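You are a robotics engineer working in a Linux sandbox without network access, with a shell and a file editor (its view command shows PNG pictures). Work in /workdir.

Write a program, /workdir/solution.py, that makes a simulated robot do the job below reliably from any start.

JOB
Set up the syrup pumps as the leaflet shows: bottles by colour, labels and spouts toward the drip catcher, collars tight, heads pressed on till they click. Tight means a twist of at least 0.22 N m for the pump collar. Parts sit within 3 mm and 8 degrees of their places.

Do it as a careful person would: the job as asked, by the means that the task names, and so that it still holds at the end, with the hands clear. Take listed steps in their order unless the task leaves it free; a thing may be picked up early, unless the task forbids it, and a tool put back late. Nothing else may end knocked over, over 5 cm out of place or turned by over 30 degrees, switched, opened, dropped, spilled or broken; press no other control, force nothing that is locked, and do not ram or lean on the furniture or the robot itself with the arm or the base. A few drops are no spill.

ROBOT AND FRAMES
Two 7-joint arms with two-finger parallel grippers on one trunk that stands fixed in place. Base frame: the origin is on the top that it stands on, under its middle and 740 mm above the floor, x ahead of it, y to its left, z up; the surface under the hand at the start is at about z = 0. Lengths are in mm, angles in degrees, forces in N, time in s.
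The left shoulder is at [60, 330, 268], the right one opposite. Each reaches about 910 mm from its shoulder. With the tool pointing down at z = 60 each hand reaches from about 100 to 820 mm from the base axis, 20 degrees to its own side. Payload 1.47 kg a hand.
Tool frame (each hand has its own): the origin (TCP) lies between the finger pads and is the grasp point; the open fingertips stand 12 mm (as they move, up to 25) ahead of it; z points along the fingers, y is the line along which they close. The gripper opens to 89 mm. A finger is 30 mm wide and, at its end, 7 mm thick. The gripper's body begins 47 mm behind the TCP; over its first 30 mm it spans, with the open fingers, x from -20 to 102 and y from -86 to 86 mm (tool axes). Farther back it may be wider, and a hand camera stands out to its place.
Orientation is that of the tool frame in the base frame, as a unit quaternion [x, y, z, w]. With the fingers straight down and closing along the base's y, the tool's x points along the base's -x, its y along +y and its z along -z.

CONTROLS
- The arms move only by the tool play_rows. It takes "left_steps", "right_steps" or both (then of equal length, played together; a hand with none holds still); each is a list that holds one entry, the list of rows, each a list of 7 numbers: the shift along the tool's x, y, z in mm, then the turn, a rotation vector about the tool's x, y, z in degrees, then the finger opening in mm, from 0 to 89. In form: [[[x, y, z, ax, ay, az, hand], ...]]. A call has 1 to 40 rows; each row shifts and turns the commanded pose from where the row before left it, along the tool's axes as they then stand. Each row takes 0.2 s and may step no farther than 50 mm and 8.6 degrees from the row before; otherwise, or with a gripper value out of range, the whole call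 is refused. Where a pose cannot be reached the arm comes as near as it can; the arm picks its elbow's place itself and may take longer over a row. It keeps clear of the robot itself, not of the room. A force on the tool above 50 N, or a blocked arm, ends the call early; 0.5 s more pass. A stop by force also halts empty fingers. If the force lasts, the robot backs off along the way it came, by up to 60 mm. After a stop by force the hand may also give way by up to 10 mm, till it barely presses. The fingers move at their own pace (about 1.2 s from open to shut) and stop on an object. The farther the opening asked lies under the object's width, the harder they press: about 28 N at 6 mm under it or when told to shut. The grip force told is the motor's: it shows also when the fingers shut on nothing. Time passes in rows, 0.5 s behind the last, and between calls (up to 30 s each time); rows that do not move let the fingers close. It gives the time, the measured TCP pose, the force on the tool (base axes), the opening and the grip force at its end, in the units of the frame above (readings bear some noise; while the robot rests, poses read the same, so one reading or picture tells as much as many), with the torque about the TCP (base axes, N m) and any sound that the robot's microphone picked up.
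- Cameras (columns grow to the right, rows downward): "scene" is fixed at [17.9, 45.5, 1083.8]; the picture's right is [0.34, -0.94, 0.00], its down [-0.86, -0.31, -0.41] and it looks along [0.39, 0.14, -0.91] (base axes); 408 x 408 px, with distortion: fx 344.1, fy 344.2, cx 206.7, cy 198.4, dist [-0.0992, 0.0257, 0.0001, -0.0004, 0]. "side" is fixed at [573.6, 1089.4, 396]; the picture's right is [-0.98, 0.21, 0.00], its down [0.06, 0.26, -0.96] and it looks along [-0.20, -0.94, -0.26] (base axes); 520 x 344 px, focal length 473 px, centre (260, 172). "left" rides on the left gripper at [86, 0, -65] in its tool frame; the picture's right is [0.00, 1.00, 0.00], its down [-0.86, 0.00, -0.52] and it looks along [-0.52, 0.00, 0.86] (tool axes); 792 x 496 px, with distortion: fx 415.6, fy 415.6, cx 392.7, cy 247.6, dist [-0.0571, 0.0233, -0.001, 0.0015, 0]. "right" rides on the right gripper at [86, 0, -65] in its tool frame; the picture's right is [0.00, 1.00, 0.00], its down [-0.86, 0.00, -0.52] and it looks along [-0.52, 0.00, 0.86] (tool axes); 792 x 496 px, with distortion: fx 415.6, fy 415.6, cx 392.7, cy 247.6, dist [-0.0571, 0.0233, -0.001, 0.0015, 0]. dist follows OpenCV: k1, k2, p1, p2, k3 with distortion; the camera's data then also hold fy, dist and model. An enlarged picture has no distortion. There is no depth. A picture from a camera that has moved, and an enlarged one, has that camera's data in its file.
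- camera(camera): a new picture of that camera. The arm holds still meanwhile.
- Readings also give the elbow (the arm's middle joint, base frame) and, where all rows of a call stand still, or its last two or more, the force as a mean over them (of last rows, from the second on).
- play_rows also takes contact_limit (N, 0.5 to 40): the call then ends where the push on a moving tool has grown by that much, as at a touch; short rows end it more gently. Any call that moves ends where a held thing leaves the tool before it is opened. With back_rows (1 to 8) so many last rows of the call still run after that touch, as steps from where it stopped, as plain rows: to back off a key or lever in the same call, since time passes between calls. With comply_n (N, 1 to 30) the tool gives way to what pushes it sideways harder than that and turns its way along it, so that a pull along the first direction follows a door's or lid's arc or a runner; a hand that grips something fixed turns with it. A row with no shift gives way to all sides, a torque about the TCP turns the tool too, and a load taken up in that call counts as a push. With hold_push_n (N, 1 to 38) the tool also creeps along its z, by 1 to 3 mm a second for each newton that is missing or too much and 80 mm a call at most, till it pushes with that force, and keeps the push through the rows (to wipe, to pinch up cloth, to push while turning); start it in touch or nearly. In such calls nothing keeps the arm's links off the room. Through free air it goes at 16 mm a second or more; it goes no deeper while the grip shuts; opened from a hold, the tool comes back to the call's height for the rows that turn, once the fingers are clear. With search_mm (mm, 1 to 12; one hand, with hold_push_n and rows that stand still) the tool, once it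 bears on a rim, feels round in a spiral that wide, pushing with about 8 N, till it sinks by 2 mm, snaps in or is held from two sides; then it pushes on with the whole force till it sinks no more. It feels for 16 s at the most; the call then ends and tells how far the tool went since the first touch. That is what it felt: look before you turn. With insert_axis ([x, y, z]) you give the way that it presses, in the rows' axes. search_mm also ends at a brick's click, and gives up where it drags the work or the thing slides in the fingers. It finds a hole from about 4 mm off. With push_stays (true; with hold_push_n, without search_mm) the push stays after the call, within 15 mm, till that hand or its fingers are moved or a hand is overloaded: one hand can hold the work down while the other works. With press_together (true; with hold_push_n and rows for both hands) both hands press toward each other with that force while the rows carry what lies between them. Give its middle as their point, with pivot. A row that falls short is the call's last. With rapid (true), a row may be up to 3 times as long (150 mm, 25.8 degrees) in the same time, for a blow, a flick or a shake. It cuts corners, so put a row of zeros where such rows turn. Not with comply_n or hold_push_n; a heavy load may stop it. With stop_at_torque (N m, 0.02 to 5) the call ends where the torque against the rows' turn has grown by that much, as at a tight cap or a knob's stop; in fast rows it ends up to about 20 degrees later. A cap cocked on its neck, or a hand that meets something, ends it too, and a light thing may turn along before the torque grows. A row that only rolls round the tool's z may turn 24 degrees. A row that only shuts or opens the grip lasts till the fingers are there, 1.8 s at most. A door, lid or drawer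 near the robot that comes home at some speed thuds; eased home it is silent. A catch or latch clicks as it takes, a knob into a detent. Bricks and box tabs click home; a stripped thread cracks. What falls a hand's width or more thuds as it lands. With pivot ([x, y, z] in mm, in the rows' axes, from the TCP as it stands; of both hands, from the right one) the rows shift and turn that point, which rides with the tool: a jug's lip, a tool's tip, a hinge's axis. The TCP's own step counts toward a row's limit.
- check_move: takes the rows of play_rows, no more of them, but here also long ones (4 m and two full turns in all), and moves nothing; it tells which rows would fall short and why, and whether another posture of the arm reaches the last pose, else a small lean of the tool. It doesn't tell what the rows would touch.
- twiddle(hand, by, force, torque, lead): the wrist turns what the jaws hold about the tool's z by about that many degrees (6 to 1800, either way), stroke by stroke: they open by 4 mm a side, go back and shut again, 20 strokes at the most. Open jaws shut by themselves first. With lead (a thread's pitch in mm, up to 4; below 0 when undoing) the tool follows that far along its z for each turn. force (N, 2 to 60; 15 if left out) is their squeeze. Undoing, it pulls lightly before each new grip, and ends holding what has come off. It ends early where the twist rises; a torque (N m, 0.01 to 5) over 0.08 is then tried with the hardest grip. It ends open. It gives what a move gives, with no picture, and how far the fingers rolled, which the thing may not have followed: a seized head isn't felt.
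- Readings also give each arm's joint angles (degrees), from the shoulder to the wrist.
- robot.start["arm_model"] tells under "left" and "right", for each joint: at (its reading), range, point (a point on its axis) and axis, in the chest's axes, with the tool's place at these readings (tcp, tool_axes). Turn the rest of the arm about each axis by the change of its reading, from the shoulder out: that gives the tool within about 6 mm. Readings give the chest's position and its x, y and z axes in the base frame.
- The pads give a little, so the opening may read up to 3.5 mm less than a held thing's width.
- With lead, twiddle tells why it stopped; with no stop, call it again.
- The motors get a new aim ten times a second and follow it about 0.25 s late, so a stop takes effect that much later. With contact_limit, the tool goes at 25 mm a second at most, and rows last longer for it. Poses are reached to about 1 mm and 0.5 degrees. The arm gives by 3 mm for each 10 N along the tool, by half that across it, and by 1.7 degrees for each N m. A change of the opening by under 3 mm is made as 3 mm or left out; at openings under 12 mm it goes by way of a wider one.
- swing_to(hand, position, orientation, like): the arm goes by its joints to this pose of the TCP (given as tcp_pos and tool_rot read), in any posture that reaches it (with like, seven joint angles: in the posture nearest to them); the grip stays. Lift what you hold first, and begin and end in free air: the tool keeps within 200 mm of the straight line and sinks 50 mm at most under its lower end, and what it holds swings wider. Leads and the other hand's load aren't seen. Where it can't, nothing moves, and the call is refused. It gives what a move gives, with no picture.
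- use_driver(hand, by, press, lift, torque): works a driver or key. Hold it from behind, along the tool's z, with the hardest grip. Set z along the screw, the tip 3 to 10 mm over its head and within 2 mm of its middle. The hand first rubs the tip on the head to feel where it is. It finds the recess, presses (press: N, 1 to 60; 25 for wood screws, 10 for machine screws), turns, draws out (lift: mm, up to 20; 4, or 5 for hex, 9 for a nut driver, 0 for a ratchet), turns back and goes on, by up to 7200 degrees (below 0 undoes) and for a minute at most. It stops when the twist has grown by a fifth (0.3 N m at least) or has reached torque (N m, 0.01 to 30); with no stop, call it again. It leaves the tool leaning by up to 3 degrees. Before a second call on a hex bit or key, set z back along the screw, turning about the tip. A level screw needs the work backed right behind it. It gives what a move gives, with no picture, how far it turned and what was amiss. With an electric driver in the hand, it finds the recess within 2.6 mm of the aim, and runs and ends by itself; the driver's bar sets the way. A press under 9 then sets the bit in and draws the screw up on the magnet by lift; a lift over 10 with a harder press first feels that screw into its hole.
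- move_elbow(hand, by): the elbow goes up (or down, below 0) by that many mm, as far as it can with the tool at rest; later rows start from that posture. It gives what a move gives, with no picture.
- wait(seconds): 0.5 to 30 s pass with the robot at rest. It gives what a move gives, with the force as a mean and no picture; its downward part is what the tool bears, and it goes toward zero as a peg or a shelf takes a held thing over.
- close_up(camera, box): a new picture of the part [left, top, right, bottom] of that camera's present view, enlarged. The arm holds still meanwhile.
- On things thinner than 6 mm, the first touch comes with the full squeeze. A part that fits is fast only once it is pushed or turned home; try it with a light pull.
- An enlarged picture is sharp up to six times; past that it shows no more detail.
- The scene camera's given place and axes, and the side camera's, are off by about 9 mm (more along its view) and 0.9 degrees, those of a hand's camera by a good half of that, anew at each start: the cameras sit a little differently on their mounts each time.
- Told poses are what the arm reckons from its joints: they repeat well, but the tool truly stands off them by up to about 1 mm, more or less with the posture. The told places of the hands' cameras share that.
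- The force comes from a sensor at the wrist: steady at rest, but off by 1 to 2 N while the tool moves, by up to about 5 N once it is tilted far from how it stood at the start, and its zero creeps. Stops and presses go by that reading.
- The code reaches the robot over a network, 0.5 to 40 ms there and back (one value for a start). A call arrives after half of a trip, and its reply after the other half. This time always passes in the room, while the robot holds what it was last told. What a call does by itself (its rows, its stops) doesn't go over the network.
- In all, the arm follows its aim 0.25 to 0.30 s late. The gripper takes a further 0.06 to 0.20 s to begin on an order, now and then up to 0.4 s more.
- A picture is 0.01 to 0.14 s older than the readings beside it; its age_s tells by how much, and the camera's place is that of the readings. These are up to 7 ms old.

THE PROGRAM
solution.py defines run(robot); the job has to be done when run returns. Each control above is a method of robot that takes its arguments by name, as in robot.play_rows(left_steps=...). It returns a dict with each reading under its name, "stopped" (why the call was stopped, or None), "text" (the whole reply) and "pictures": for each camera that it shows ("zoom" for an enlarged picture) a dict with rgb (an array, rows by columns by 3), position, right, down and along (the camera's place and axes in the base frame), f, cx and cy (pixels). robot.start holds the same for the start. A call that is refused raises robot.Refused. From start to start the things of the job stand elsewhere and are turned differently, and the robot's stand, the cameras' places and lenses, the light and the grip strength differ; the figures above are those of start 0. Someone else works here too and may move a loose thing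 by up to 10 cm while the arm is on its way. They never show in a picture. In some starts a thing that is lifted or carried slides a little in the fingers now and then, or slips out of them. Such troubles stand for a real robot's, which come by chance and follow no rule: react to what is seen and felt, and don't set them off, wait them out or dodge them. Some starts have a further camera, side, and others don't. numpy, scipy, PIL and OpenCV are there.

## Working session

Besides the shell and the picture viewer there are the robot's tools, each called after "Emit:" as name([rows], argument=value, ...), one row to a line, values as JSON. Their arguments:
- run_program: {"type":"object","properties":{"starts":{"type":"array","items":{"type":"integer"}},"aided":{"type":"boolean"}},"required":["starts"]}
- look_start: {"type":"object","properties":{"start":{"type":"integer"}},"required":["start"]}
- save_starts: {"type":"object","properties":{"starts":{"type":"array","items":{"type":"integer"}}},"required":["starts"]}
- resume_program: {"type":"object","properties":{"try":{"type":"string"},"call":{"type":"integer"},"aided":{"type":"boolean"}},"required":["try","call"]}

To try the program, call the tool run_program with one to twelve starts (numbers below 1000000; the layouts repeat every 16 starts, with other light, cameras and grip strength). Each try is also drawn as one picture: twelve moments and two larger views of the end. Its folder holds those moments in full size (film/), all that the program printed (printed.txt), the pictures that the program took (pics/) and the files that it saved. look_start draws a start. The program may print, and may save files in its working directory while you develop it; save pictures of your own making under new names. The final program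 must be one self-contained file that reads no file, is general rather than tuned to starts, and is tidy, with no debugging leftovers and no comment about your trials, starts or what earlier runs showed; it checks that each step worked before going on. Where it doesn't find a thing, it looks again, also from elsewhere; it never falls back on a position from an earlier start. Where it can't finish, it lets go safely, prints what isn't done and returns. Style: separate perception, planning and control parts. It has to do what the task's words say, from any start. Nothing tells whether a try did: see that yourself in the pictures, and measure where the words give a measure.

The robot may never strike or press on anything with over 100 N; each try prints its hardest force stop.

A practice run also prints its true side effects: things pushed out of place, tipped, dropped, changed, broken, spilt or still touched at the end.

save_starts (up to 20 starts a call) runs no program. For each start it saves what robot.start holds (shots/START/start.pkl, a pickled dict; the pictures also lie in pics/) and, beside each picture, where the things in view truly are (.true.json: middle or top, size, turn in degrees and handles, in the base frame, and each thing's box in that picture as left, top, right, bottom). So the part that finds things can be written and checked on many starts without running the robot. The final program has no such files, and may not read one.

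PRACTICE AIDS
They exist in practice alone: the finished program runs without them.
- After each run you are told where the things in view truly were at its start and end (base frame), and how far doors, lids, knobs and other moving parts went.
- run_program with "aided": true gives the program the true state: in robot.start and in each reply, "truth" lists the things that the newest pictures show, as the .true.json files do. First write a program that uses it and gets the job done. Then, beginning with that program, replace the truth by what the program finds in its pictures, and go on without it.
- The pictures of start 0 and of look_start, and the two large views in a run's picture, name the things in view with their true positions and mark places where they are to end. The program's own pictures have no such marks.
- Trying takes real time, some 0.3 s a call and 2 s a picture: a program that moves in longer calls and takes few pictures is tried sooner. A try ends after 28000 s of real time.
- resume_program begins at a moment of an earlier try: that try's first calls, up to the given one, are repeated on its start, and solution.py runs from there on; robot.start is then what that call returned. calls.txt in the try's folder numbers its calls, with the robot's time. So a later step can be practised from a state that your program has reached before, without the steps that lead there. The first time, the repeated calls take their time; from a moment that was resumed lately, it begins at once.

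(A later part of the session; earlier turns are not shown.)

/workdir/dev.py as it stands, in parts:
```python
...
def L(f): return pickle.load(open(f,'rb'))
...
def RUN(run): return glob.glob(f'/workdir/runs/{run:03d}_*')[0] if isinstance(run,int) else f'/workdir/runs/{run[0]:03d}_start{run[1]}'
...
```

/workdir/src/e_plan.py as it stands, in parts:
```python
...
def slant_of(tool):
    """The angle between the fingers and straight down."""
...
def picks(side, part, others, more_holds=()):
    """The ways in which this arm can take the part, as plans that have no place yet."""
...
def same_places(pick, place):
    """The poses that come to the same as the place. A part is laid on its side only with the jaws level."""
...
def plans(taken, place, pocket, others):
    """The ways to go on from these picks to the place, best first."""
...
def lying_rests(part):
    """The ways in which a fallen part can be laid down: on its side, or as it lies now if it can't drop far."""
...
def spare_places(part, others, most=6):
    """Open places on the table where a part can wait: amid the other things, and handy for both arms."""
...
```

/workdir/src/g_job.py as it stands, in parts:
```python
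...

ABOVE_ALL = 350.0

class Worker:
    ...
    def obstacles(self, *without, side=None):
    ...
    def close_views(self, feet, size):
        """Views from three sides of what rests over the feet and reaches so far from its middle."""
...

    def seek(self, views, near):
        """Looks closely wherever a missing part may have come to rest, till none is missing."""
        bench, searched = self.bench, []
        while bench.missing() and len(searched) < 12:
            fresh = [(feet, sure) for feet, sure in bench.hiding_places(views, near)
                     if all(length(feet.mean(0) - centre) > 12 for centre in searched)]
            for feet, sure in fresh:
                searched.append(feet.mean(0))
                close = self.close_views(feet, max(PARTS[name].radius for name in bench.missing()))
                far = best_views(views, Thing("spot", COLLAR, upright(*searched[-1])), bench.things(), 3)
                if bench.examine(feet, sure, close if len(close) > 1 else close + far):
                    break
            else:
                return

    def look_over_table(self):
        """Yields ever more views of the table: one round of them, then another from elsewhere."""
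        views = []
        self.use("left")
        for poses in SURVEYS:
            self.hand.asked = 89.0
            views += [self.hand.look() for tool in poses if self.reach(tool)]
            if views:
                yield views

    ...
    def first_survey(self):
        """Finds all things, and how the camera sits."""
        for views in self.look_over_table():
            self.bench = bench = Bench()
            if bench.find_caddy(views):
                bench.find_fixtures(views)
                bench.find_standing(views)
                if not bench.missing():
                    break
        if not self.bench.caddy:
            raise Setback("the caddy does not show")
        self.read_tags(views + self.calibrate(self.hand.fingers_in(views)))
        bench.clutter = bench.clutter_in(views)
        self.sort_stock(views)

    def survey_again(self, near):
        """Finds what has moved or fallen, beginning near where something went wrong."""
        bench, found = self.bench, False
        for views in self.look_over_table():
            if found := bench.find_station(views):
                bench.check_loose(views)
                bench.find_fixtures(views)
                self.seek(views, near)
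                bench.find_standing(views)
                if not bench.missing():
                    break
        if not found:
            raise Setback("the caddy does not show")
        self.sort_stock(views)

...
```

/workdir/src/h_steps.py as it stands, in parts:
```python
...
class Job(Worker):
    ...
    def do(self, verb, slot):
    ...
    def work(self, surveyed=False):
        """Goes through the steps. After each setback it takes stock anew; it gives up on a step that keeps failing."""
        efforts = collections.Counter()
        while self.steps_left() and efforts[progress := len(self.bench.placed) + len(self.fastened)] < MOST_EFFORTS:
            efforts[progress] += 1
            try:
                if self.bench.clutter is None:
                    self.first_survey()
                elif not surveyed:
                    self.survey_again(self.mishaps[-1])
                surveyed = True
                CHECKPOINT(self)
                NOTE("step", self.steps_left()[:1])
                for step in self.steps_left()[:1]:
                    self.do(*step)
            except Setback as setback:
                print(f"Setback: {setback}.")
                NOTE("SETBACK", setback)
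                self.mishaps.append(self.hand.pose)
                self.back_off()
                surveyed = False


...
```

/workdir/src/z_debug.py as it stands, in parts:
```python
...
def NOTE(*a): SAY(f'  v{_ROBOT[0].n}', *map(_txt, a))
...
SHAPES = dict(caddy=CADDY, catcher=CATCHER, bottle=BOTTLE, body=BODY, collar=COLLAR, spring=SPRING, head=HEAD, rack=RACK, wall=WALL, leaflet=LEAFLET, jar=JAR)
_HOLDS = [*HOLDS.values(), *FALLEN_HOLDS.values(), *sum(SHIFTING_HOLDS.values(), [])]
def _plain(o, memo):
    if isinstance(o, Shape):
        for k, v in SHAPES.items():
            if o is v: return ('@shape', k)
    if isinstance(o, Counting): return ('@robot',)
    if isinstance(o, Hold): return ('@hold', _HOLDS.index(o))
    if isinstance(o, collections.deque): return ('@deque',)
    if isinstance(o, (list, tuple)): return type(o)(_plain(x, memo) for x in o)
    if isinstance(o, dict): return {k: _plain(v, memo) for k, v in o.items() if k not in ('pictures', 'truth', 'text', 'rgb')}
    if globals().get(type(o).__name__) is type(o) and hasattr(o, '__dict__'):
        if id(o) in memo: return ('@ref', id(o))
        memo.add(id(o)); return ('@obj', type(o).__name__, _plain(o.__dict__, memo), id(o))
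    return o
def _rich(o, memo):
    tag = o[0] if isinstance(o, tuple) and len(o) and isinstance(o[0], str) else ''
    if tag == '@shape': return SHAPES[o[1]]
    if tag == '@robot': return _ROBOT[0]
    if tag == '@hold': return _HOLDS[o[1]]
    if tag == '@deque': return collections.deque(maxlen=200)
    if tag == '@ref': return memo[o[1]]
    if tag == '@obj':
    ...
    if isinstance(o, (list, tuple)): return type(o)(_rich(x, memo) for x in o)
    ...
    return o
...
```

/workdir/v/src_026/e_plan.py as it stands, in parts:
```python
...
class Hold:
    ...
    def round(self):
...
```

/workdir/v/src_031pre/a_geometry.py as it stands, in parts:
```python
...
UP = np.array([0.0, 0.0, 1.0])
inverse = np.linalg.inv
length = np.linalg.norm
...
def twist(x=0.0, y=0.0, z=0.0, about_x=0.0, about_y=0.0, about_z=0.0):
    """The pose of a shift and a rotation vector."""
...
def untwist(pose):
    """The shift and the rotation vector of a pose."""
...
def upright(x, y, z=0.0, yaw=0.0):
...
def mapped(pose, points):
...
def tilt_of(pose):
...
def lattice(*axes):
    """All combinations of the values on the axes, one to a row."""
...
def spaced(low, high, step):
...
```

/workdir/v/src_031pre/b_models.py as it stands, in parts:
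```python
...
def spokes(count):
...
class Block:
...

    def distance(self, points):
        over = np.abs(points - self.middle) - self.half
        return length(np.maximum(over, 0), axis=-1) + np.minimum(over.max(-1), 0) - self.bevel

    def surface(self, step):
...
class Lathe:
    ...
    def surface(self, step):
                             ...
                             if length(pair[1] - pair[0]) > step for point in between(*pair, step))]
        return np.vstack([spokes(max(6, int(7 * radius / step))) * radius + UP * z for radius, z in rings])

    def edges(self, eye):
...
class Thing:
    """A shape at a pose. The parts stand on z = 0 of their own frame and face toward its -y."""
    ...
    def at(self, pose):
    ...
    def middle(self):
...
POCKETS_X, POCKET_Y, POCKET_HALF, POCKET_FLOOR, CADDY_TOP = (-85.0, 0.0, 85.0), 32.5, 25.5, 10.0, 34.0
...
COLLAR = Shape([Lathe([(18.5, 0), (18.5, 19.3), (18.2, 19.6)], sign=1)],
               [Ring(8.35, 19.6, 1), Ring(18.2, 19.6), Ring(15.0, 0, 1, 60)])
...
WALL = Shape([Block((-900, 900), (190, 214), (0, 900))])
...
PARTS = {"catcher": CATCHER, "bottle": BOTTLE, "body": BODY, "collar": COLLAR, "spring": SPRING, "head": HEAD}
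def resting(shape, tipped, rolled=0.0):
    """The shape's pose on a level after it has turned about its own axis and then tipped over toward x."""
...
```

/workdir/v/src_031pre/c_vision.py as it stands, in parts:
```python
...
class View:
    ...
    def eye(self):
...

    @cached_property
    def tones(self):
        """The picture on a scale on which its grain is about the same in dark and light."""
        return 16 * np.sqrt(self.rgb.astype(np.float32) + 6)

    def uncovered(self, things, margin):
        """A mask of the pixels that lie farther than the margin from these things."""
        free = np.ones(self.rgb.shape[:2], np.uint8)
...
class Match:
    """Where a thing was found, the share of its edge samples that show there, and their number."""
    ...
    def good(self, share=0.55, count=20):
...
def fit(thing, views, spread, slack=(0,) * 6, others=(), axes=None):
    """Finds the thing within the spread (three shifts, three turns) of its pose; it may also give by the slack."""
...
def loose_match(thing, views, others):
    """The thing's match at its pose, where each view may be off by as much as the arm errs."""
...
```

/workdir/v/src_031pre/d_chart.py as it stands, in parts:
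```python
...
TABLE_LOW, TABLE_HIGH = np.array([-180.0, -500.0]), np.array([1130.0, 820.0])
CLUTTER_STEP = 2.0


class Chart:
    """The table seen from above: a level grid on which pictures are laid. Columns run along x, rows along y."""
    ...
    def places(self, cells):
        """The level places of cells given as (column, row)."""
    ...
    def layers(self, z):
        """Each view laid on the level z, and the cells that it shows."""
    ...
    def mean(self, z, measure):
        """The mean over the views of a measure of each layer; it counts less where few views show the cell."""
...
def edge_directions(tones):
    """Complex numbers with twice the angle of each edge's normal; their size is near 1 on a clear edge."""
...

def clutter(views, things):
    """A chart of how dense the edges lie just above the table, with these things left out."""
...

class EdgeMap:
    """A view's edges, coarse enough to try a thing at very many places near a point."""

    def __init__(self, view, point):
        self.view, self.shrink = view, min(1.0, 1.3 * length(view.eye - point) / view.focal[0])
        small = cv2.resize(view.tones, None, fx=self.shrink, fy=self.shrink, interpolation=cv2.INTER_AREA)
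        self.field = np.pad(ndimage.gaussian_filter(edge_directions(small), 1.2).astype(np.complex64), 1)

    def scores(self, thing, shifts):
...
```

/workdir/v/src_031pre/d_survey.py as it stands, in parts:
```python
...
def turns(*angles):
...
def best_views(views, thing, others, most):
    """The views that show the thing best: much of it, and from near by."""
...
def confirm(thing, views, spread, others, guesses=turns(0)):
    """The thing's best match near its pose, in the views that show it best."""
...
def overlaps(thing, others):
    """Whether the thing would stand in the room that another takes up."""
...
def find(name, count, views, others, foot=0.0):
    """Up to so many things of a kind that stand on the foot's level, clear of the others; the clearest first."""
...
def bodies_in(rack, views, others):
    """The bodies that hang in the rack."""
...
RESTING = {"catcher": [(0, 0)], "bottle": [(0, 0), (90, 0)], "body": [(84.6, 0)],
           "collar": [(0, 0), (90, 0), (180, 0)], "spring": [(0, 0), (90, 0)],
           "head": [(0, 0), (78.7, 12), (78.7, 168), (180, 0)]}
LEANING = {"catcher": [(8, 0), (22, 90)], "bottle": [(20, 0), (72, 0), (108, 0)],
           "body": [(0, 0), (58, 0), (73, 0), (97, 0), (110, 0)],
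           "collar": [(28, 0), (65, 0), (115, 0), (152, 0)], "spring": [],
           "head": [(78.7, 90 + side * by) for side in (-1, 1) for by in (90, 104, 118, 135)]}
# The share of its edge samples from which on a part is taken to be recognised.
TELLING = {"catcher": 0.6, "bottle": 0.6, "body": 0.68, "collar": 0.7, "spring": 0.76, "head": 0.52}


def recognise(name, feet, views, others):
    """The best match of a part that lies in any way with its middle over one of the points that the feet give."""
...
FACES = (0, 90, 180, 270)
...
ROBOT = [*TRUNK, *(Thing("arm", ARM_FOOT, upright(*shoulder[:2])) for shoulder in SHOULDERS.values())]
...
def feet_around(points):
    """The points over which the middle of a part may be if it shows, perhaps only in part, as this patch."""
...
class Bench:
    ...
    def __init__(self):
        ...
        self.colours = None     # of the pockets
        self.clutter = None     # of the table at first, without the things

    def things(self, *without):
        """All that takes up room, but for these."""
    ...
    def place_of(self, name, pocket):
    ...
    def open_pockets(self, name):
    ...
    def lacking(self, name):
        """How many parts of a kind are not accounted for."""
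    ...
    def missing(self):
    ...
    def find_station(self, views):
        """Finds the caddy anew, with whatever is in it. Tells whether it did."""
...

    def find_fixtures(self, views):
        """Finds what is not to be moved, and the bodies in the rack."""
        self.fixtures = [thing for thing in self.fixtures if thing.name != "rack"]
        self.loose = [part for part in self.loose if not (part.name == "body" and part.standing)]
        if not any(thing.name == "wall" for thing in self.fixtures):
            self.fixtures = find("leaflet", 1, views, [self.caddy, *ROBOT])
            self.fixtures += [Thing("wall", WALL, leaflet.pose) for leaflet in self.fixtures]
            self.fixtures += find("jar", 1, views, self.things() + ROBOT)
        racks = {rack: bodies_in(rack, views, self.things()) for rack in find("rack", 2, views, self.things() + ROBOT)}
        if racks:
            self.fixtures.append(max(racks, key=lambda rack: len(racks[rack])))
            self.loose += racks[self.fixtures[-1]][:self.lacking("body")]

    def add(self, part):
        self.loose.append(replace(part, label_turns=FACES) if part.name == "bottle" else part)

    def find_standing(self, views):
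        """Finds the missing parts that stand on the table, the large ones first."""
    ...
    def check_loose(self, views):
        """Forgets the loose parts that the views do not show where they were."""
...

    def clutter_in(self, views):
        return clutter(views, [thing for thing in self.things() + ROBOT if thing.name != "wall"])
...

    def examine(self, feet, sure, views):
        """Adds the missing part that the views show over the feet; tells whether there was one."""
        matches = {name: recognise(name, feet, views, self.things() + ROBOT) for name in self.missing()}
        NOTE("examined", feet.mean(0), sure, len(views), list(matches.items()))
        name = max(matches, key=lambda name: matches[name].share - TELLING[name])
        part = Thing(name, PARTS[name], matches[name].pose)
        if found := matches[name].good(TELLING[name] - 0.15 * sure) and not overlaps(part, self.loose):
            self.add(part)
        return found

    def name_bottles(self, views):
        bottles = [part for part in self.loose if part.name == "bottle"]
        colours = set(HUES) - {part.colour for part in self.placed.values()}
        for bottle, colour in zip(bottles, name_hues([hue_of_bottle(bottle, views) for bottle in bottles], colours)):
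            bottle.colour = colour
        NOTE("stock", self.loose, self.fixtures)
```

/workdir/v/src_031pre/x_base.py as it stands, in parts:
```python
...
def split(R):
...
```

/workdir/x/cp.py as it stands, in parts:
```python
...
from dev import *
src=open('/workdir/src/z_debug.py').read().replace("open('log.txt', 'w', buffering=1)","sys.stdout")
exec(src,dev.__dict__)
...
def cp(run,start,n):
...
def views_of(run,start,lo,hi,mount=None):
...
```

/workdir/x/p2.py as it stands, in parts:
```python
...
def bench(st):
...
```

```bash
cd /workdir/x; cat > q3.py <<'EOF'
from cp import *
for run,st,n,name in ((31,21,690,'collar'),(31,3,1200,'head')):
    j=cp(run,st,n); part=[p for p in j.bench.loose if p.name==name][0]
    j.bench.loose.remove(part); O=j.obstacles(); spots=spare_places(part,O); print([s[:2,3] for s in spots],[tilt_of(r) for r in lying_rests(part)])
    for side in ('left','right'):
        O=j.obstacles(side=side); T=picks(side,part,O)
        print(side,len(T),collections.Counter((round(slant_of(p.grasp))) for p in T))
        for rest in lying_rests(part):
            print('  ',round(tilt_of(rest)),[len(plans(T,s@t@rest,None,O)) for s in spots[:2] for t in turns(*FACES)], 'same',sum(len(same_places(p,spots[0]@rest)) for p in T))
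EOF
OMP_NUM_THREADS=1 timeout 550 python3 q3.py | cut -c1-300
```

```text
[array([ 250., -200.]), array([ 350., -150.]), array([125., 125.]), array([150.,  50.]), array([150., -25.]), array([ 200., -150.])] [np.float64(90.0), np.float64(180.0)]
left 340 Counter({30: 340})
   90 [0, 0, 0, 0, 0, 0, 0, 0] same 680
   180 [301, 301, 301, 301, 364, 364, 364, 364] same 8160
right 320 Counter({30: 320})
   90 [0, 0, 0, 0, 0, 0, 0, 0] same 640
   180 [276, 276, 276, 276, 300, 300, 300, 300] same 7680
[array([ 200., -125.]), array([225., -50.]), array([ 250., -200.]), array([200.,  50.]), array([ 125., -125.]), array([175., 125.])] [np.float64(78.7), np.float64(78.7), np.float64(179.803012605792)]
left 186 Counter({30: 166, 60: 20})
   79 [0, 0, 0, 0, 0, 0, 0, 0] same 14
   79 [0, 0, 0, 0, 0, 0, 0, 0] same 35
   180 [16, 17, 19, 23, 18, 17, 21, 23] same 186
right 173 Counter({30: 149, 60: 24})
   79 [0, 0, 0, 0, 0, 0, 0, 0] same 14
   79 [0, 0, 0, 0, 0, 0, 0, 0] same 23
   180 [10, 13, 15, 20, 14, 16, 17, 22] same 173
```

```bash
cd /workdir; cp -r src v/src_031; cat > x/ed.py <<'EOF'
def sub(f,a,b,n=1):
    f='/workdir/src/'+f; s=open(f).read(); assert s.count(a)>=1,(f,a); open(f,'w').write(s.replace(a,b) if n==0 else s.replace(a,b,n))
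def between(f,a,b,new):
    f='/workdir/src/'+f; s=open(f).read(); i=s.index(a); j=s.index(b,i) if b else len(s); open(f,'w').write(s[:i]+new+s[j:])
A,B,C,D,S,P,F,G,H,Z='a_geometry.py b_models.py c_vision.py d_chart.py d_survey.py e_plan.py f_control.py g_job.py h_steps.py z_debug.py'.split()
EOF
cd x; python3 - <<'EOF'
from ed import *
between(D,'def clutter(','class EdgeMap','''def new_edges(now, before, z):
    """How dense on the level z the edges lie that one chart's views show and the other's, view for view, lack."""
    total, count = 0.0, 1.0
    for (tones, shown), (old_tones, old_shown) in zip(now.layers(z), before.layers(z)):
        edges, old_edges = edge_directions(tones), edge_directions(old_tones) * old_shown
        known = np.max([(np.roll(old_edges, shift, (0, 1)) * np.conj(edges)).real
                        for shift in itertools.product((-1, 0, 1), repeat=2)], axis=0) / (np.abs(edges) + 1e-3)
        total, count = total + np.maximum(np.abs(edges) - 1.5 * np.maximum(known, 0), 0) * shown, count + shown
    return ndimage.gaussian_filter(total / count, 8 / now.step)


def new_patches(views, earlier, come, gone):
    """Where the views show something that earlier ones from the same places lack, these things aside.

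    The clearest patch is first; each is given by its clearness and its points on the table.
    """
    pairs = [(view, old) for view in views for old in earlier if length(untwist(inverse(view.told) @ old.told)) < 6]
    if not pairs:
        return []
    now, before = (Chart(side, 2.0, left_out) for side, left_out in zip(zip(*pairs), (come, gone)))
    growth = np.max([new_edges(now, before, z) for z in (10.0, 28.0, 46.0)], axis=0)
    labels, count = ndimage.label(growth > np.maximum(0.1, 0.45 * ndimage.maximum_filter(growth, 31)))
    patches = [(growth[labels == label].max(), now.places(np.argwhere(labels == label)[:, ::-1]))
               for label in range(1, count + 1)]
    return sorted(patches, key=lambda patch: -patch[0])


class Ground:
    """The heights of the table and of the low things on it, around a point."""
    STEP, REACH, HIGHEST = 3.0, 210.0, 62.0

    def __init__(self, things, centre):
        self.low, self.heights = centre[:2] - self.REACH, np.zeros((int(2 * self.REACH / self.STEP),) * 2)
        for thing in things:
            if thing.name != "wall" and thing.distance(centre[None])[0] < self.REACH:
                points = mapped(thing.pose, thing.shape.skin)
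                points = points[points[:, 2] < self.HIGHEST]
                np.maximum.at(self.heights, self.cells(points), points[:, 2])
        self.heights = ndimage.minimum_filter(self.heights, 2)

    def cells(self, points):
        cells = np.clip((points[..., :2] - self.low) / self.STEP, 0, len(self.heights) - 1).astype(int)
        return cells[..., 0], cells[..., 1]

    def lifts(self, thing, shifts):
        """For each shift of a thing that rests on the table, how much higher it rests there."""
        points = thing.points[::max(1, len(thing.shape.points) // 80)]
        return np.maximum((self.heights[self.cells(points + shifts[:, None])] - points[:, 2]).max(1), 0)


''')
sub(D,'CLUTTER_STEP = 2.0\n','')
sub(D,'''    """A view's edges, coarse enough to try a thing at very many places near a point."""

    def __init__(self, view, point):
''','''    """A view's edges, but for those of known things; coarse enough to try a thing at very many places near a point."""

    def __init__(self, view, point, known):
''')
sub(D,'''        small = cv2.resize(view.tones, None, fx=self.shrink, fy=self.shrink, interpolation=cv2.INTER_AREA)
        self.field = np.pad(ndimage.gaussian_filter(edge_directions(small), 1.2).astype(np.complex64), 1)
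''','''        small, free = (cv2.resize(image, None, fx=self.shrink, fy=self.shrink, interpolation=cv2.INTER_AREA)
                       for image in (view.tones, view.uncovered(known, 3)))
        self.field = np.pad(ndimage.gaussian_filter(edge_directions(small) * free, 1.2).astype(np.complex64), 1)
''')
sub(B,'''    def distance(self, points):
        return np.min([solid.distance(points) for solid in self.solids], axis=0)
''','''    @cached_property
    def skin(self):
        return self.surface(2.0)

    def distance(self, points):
        return np.min([solid.distance(points) for solid in self.solids], axis=0)
''')
sub(B,'''        return np.vstack([spokes(max(6, int(7 * radius / step))) * radius + UP * z for radius, z in rings])
''','''        rings += [(radius, z) for end, z in corners[[0, -1]] for radius in np.arange(end - step, 0, -step)]
        return np.vstack([spokes(max(6, int(7 * radius / step))) * radius + UP * z for radius, z in rings])
''')
between(S,'def recognise(','HUES = ','''def rough_poses(name, feet, views, others):
    """Poses, each with its attitude, in which a part with its middle over one of the feet may show in the views.

    Feet on the table are lifted onto whatever stands there.
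    """
    shape, centre, guesses = PARTS[name], feet.mean(0), []
    ground = Ground([] if feet[:, 2].any() else others, centre)
    maps = [EdgeMap(view, centre, [other for other in others if other.name in ("collar", "spring", "head")])
            for view in views]
    for attitude in RESTING[name] + LEANING[name]:
        tries, rest = [], resting(shape, *attitude)
        for yaw in spaced(0, 360, np.degrees(5 / shape.radius))[1:]:
            thing = Thing(name, shape, upright(*centre, yaw) @ rest)
            shifts = feet - centre + np.outer(ground.lifts(thing, feet - centre), UP)
            scores, count = map(sum, zip(*(edges.scores(thing, shifts) for edges in maps)))
            tries.append((scores.max() / (count + 20), attitude, twist(*shifts[scores.argmax()]) @ thing.pose))
        guesses += sorted(tries, key=lambda found: -found[0])[:3]
    return [guess[1:] for guess in sorted(guesses, key=lambda found: -found[0])[:10]]


def recognise(name, feet, views, others):
    """The best match of a part that lies in any way over the feet. The odder the pose, the less its share counts."""
    shape, matches = PARTS[name], [Match(np.eye(4), 0.0, 0)]
    for attitude, pose in rough_poses(name, feet, views, others):
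        thing, rise = Thing(name, shape, pose), 3.0 * (pose[2, 3] > resting(shape, *attitude)[2, 3] + 0.5)
        for spread, doubt in (((3, 3, rise, 0, 0, 230 / shape.radius), 0.05 * (attitude in LEANING[name])),
                              ((1.5, 1.5, 2.5 + rise, 9, 9, 3), 0.06)):
            thing = thing.at(fit(thing, views, spread, others=others, axes=twist(*thing.middle)).pose)
            if not doubt or min(other.distance(thing.points).min() for other in others) < 6:
                match = loose_match(thing, views, others)
                matches.append(replace(match, share=match.share - doubt - 10 / max(match.count, 1)))
    return max(matches, key=lambda match: match.share)


''')
sub(S,'"collar": 0.7, "spring": 0.76, "head": 0.52}','"collar": 0.68, "spring": 0.72, "head": 0.5}')
sub(S,'''        self.clutter = None     # of the table at first, without the things
''','''        self.first_views, self.first_things = [], []
''')
between(S,'    def clutter_in(','    def name_bottles','''    def remember(self, views):
        self.first_views, self.first_things = views, [replace(thing) for thing in self.things()]

    def novelties(self, views):
        """Where something shows that was not there at first and is not known: each by its feet and its clearness."""
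        def changed(things, others):
            return [thing for thing in things
                    if not any(thing.name == other.name and length(thing.points - other.points, axis=1).max() < 4
                               for other in others)]

        now = self.things()
        patches = new_patches(views, self.first_views, changed(now, self.first_things) + ROBOT,
                              changed(self.first_things, now))
        return [(feet_around(np.c_[points, np.zeros(len(points))]), clearness) for clearness, points in patches[:5]]

    def hiding_places(self, near):
        """The feet of the places in the caddy where the part that is due may have come to rest, the near ones first."""
        name = next(name for name in PARTS if self.open_pockets(name))
        seats = [mapped(self.place_of(name, pocket), lattice(*[spaced(-6, 6, 2)] * 2, spaced(0, 28, 2)))
                 for pocket in self.open_pockets(name)]
        tops = [mapped(self.caddy.pose, lattice(x + spaced(-48, 48, 2.5), spaced(-80, 80, 2.5), [0])) for x in POCKETS_X]
        return [feet for group in (seats, tops) if self.lacking(name)
                for feet in sorted(group, key=lambda feet: length(feet.mean(0)[:2] - near[:2, 3]))]

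    def examine(self, feet, sure, views):
        """Adds the missing parts that the views show over the feet."""
        while views and self.missing():
            matches = {name: recognise(name, feet, views, self.things() + ROBOT) for name in self.missing()}
            NOTE("examined", feet.mean(0), sure, len(views), list(matches.items()))
            name = max(matches, key=lambda name: matches[name].share - TELLING[name])
            part = Thing(name, PARTS[name], matches[name].pose)
            if not matches[name].good(TELLING[name] - 0.15 * sure) or overlaps(part, self.loose):
                return
            self.add(part)
            sure = False

''')
between(S,'    def find_fixtures','    def add(','''    def find_fixtures(self, views):
        """Finds what is not to be moved, and the bodies in the rack."""
        if not any(thing.name == "wall" for thing in self.fixtures):
            self.fixtures = find("leaflet", 1, views, [self.caddy, *ROBOT])
            self.fixtures += [Thing("wall", WALL, leaflet.pose) for leaflet in self.fixtures]
            self.fixtures += find("jar", 1, views, self.things() + ROBOT)
        self.loose = [part for part in self.loose if not (part.name == "body" and part.standing)]
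        racks = [thing for thing in self.fixtures if thing.name == "rack"]
        self.fixtures = [thing for thing in self.fixtures if thing not in racks]
        others = self.things() + ROBOT
        if not any(confirm(rack, views, (2, 2, 0, 0, 0, 1), others).good(0.5) for rack in racks):
            racks = find("rack", 2, views, others) or racks
        if hung := {rack: bodies_in(rack, views, others) for rack in racks}:
            self.fixtures.append(max(hung, key=lambda rack: len(hung[rack])))
            self.loose += hung[self.fixtures[-1]][:self.lacking("body")]

''')
between(G,'    def seek(','    def look_over_table','''    def examine(self, feet, sure, views):
        """Looks closely at a place, if a part is missing. Where the camera can't get near, these views have to do."""
        bench = self.bench
        if bench.missing():
            close = self.close_views(feet, max(PARTS[name].radius for name in bench.missing()))
            far = best_views(views, Thing("spot", COLLAR, upright(*feet.mean(0))), bench.things(), 3)
            bench.examine(feet, sure, close if len(close) > 1 else close + far)

    def seek(self, views, near):
        """Looks wherever a missing part may have come to rest, the likely places first."""
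        bench = self.bench
        novelties = bench.novelties(views) if bench.missing() else []
        NOTE("novelties", [(feet.mean(0), clearness) for feet, clearness in novelties])
        for feet, clearness in novelties:
            if clearness > PLAINLY_NEW:
                self.examine(feet, True, views)
        bench.find_standing(views)
        for feet in bench.hiding_places(near) + [feet for feet, clearness in novelties if clearness <= PLAINLY_NEW]:
            self.examine(feet, False, views)

''')
sub(G,'ABOVE_ALL = 350.0','ABOVE_ALL, PLAINLY_NEW = 350.0, 0.25')
sub(G,'        bench.clutter = bench.clutter_in(views)\n','        bench.remember(views)\n')
sub(G,'''                self.seek(views, near)
                bench.find_standing(views)
''','''                self.seek(views, near)
''')
sub(H,'if self.bench.clutter is None:','if not self.bench.first_views:')
sub(Z,"    if isinstance(o, collections.deque)","    if isinstance(o, View): return ('@view', {**_plain(o.__dict__, memo), 'tones': 0, 'jpg': cv2.imencode('.jpg', o.rgb, [1, 97])[1] if KEEP_VIEWS else None})\n    if isinstance(o, collections.deque)")
sub(Z,"    if tag == '@deque'","    if tag == '@view':\n        x = object.__new__(View); x.__dict__.update(_rich(o[1], memo)); del x.__dict__['tones']\n        x.rgb = np.zeros((496, 792, 3), np.uint8) if x.jpg is None else cv2.imdecode(x.jpg, 1); return x\n    if tag == '@deque'")
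sub(Z,"_HOLDS = [","KEEP_VIEWS = False\n_HOLDS = [")
sub(Z,"    if isinstance(o, Shape):\n        for k, v in SHAPES.items():\n            if o is v: return ('@shape', k)\n","    if isinstance(o, Shape):\n        for k, v in SHAPES.items():\n            if o is v: return ('@shape', k)\n        o.__dict__.pop('skin', None)\n")
EOF
cat > q4.py <<'EOF'
"novelty on run 31: q4.py start:n ..."
from cp import *
import re
def setup(run,st,n):
    "state just before the drop at call n, and the views of the survey after it"
    fs=sorted(int(f.split('state')[-1][:-4]) for f in glob.glob(RUN((run,st))+'/state*.pkl'))
    j=cp(run,st,max(f for f in fs if f<=n)); j0=cp(run,st,fs[0]); m=j.hand.mount; b=j.bench
    b.first_views=[v for v in views_of(run,st,0,fs[0],m) if v.dist.any()]; b.first_things=j0.bench.things()
    later=views_of(run,st,n,n+110,m); whole=[]
    for v in later:
        if v.dist.any() and len(whole)<17 and (not whole or v.n-whole[-1].n<12): whole.append(v)
    T={}
    for v in whole:
        for t in L(f'{RUN((run,st))}/v{v.n:03d}.pkl')['truth']: T[t['name'],tuple(np.round(np.array(t['centre'])/5))]=t
    return j,whole,[v for v in later if v.n>whole[-1].n and not v.dist.any()],list(T.values())
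def drops(run,st):
    log=open(RUN((run,st))+'/log.txt').read()
    return [int(n) for n in re.findall(r'v(\d+) SETBACK (?:injected|the left arm was stopped \(stopped|the fingers did not)',log)]
if __name__=='__main__':
  dev.NOTE=lambda *a:None
  for a in sys.argv[1:]:
    st,*ns=map(int,a.split(':'))
    for n in ns or drops(31,st):
        j,whole,close,T=setup(31,st,n); b=j.bench; t0=time.time()
        b.find_station(whole); b.check_loose(whole); b.find_fixtures(whole)
        odd=[t for t in T if any(k in t['name'] for k in b.missing()) and not any(p.name in t['name'] and length(p.middle[:2]-t['centre'][:2])<12 for p in b.things())]
        t1=time.time(); N=b.novelties(whole)
        print(st,n,len(whole),[(t['name'][5:],np.array(t['centre']).astype(int).tolist(),t['tilt']) for t in odd],'|',[(f.mean(0)[:2].round().astype(int).tolist(),round(float(c),2)) for f,c in N],round(time.time()-t1),flush=True)
EOF
export OMP_NUM_THREADS=1; (timeout 570 python3 q4.py 30 45 25 42 1 > ../v/o1.txt 2>&1 & timeout 570 python3 q4.py 43 21 3 16 22 > ../v/o2.txt 2>&1; wait); cut -c1-250 ../v/o1.txt ../v/o2.txt
```

```text
30 91 16 [('catcher', [399, -26, 9], 0)] | [([398, -31], 0.76)] 7
30 240 16 [('body', [444, 163, 44], 83)] | [([434, 132], 0.53), ([624, 408], 0.28), ([401, -122], 0.26), ([631, 220], 0.24), ([359, 177], 0.23)] 6
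45 185 16 [(' bottle', [489, 429, 25], 90)] | [([483, 436], 0.52), ([826, 391], 0.29), ([418, 134], 0.22), ([970, 349], 0.19), ([442, 552], 0.18)] 6
45 302 16 [('body', [598, 135, 42], 78)] | [([631, 95], 0.42), ([823, 392], 0.29), ([667, 213], 0.26), ([418, 134], 0.22), ([969, 349], 0.19)] 7
25 228 16 [('collar', [219, -37, 10], 0)] | [([224, -38], 0.53), ([745, 290], 0.3), ([533, 362], 0.3), ([341, 159], 0.28), ([295, 231], 0.25)] 7
25 373 16 [('spring', [423, 194, 12], 0)] | [([425, 194], 0.65), ([341, 159], 0.3), ([533, 362], 0.3), ([744, 290], 0.29), ([295, 231], 0.25)] 6
25 480 16 [('spring', [500, 137, 12], 0)] | [([500, 139], 0.56), ([72, 42], 0.41), ([533, 362], 0.3), ([341, 159], 0.28), ([743, 290], 0.28)] 7
25 694 16 [('head', [286, -51, 14], 180)] | [([292, -29], 0.52), ([73, 42], 0.4), ([342, 159], 0.31), ([295, 231], 0.25), ([844, -490], 0.22)] 7
42 189 16 [('body', [484, 230, 21], 77)] | [([482, 228], 0.58), ([423, 135], 0.29), ([666, 218], 0.29), ([1122, 531], 0.27), ([355, 185], 0.26)] 7
42 381 16 [('collar', [278, -95, 10], 0)] | [([284, -93], 0.56), ([718, 240], 0.33), ([426, 138], 0.29), ([355, 185], 0.26), ([598, 173], 0.22)] 7
42 509 16 [('spring', [234, 19, 12], 0)] | [([658, 241], 0.59), ([233, 16], 0.45), ([426, 137], 0.27), ([355, 184], 0.26), ([805, 325], 0.18)] 7
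1 185 16 [('body', [601, 234, 11], 85)] | [([608, 219], 0.59), ([688, 385], 0.33), ([410, 44], 0.29), ([481, 91], 0.22), ([353, -82], 0.2)] 3
43 154 16 [(' bottle', [434, 404, 37], 79)] | [([432, 410], 0.49), ([317, 266], 0.22), ([1107, 580], 0.22), ([333, -269], 0.19), ([488, 237], 0.14)] 7
43 278 16 [('body', [290, 141, 28], 72)] | [([288, 118], 0.6), ([707, 296], 0.22), ([316, 266], 0.22), ([332, -271], 0.18), ([488, 238], 0.15)] 6
21 265 16 [('collar', [56, 63, 10], 180)] | [([71, 66], 0.55), ([757, 289], 0.36), ([653, 407], 0.26), ([381, 159], 0.25), ([445, 213], 0.2)] 6
3 114 16 [(' bottle', [712, 526, 64], 0)] | [([738, 524], 0.49), ([744, 621], 0.12), ([320, 166], 0.11), ([546, 252], 0.1)] 7
3 186 16 [(' bottle', [643, 537, 25], 90)] | [([629, 526], 0.57), ([818, -497], 0.14), ([965, -433], 0.13), ([725, 600], 0.13), ([320, 166], 0.12)] 7
3 472 16 [('spring', [309, 277, 11], 90)] | [([313, 272], 0.6), ([791, 336], 0.34), ([662, 265], 0.22), ([537, 336], 0.21), ([500, 167], 0.2)] 6
3 608 16 [('spring', [52, 74, 12], 0)] | [([64, 74], 0.54), ([790, 336], 0.34), ([661, 267], 0.22), ([536, 336], 0.2), ([499, 167], 0.2)] 7
3 745 16 [('head', [438, -32, 22], 166)] | [([430, -26], 0.53), ([790, 336], 0.33), ([664, 264], 0.22), ([536, 336], 0.21), ([500, 166], 0.2)] 7
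16 188 16 [('body', [467, -29, 11], 85)] | [([463, -16], 0.47), ([584, 448], 0.3), ([700, 363], 0.26), ([985, -389], 0.22), ([890, -469], 0.22)] 7
22 119 16 [(' bottle', [819, 538, 25], 90)] | [([808, 523], 0.52), ([429, 158], 0.14)] 7
22 279 16 [(' bottle', [594, 324, 27], 89)] | [([579, 325], 0.55), ([438, 269], 0.31), ([382, 336], 0.26), ([1113, -341], 0.2), ([814, -476], 0.19)] 7
22 418 16 [('body', [640, 355, 11], 85)] | [([634, 369], 0.63), ([383, 336], 0.25), ([723, 246], 0.24), ([471, 313], 0.23), ([824, 453], 0.19)] 6
```

```bash
cd /workdir; wc -l src/*; cat build.py; ls x | head -100
```

```text
    92 src/a_geometry.py
   320 src/b_models.py
   306 src/c_vision.py
   138 src/d_chart.py
   418 src/d_survey.py
   458 src/e_plan.py
   180 src/f_control.py
   296 src/g_job.py
   364 src/h_steps.py
    66 src/x_base.py
    99 src/z_debug.py
  2737 total
"build.py [dev main.py [state.pkl]] : concatenates src into solution.py; without arguments the debug hooks are stripped"
import sys,glob,re,base64
parts=[open(f).read().rstrip('\n')+'\n' for f in sorted(glob.glob('/workdir/src/[a-h]_*.py'))]
text=''.join(parts)
if len(sys.argv)>1:
    text+=open('/workdir/src/z_debug.py').read()
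    st=[a for a in sys.argv[2:] if a.endswith('.pkl')]
    text+='\nSTATE=%r\n'%(open(st[0],'rb').read() if st else None)
    text+=''.join(open(a).read() for a in sys.argv[2:] if a.endswith('.py'))
else:
    text=''.join(l for l in text.splitlines(True) if not re.match(r'\s*(LOG|KEEP|NOTE|CHECKPOINT|CHECKED)\(',l))
open('/workdir/solution.py','w').write(text)
compile(text,'solution.py','exec'); print(len(text.splitlines()),'lines')
b1.py
cp.py
d1.py
d2.py
d3.py
d4.py
d5.py
d6.py
ds.py
ed.py
f0.py
f1.py
f2.py
f3.py
f4.py
g1.py
h1.py
lay.py
n1.py
n2.py
n3.py
p1.py
p2.py
p3.py
p4.py
q1.py
q2.py
q3.py
q4.py
s0.py
s1.py
s2.py
s3.py
s4.py
st1.py
t.py
t1.py
t2.py
t3.py
t30.py
t31.py
t4.py
t5.py
t6.py
t7.py
t8.py
t9.py
```

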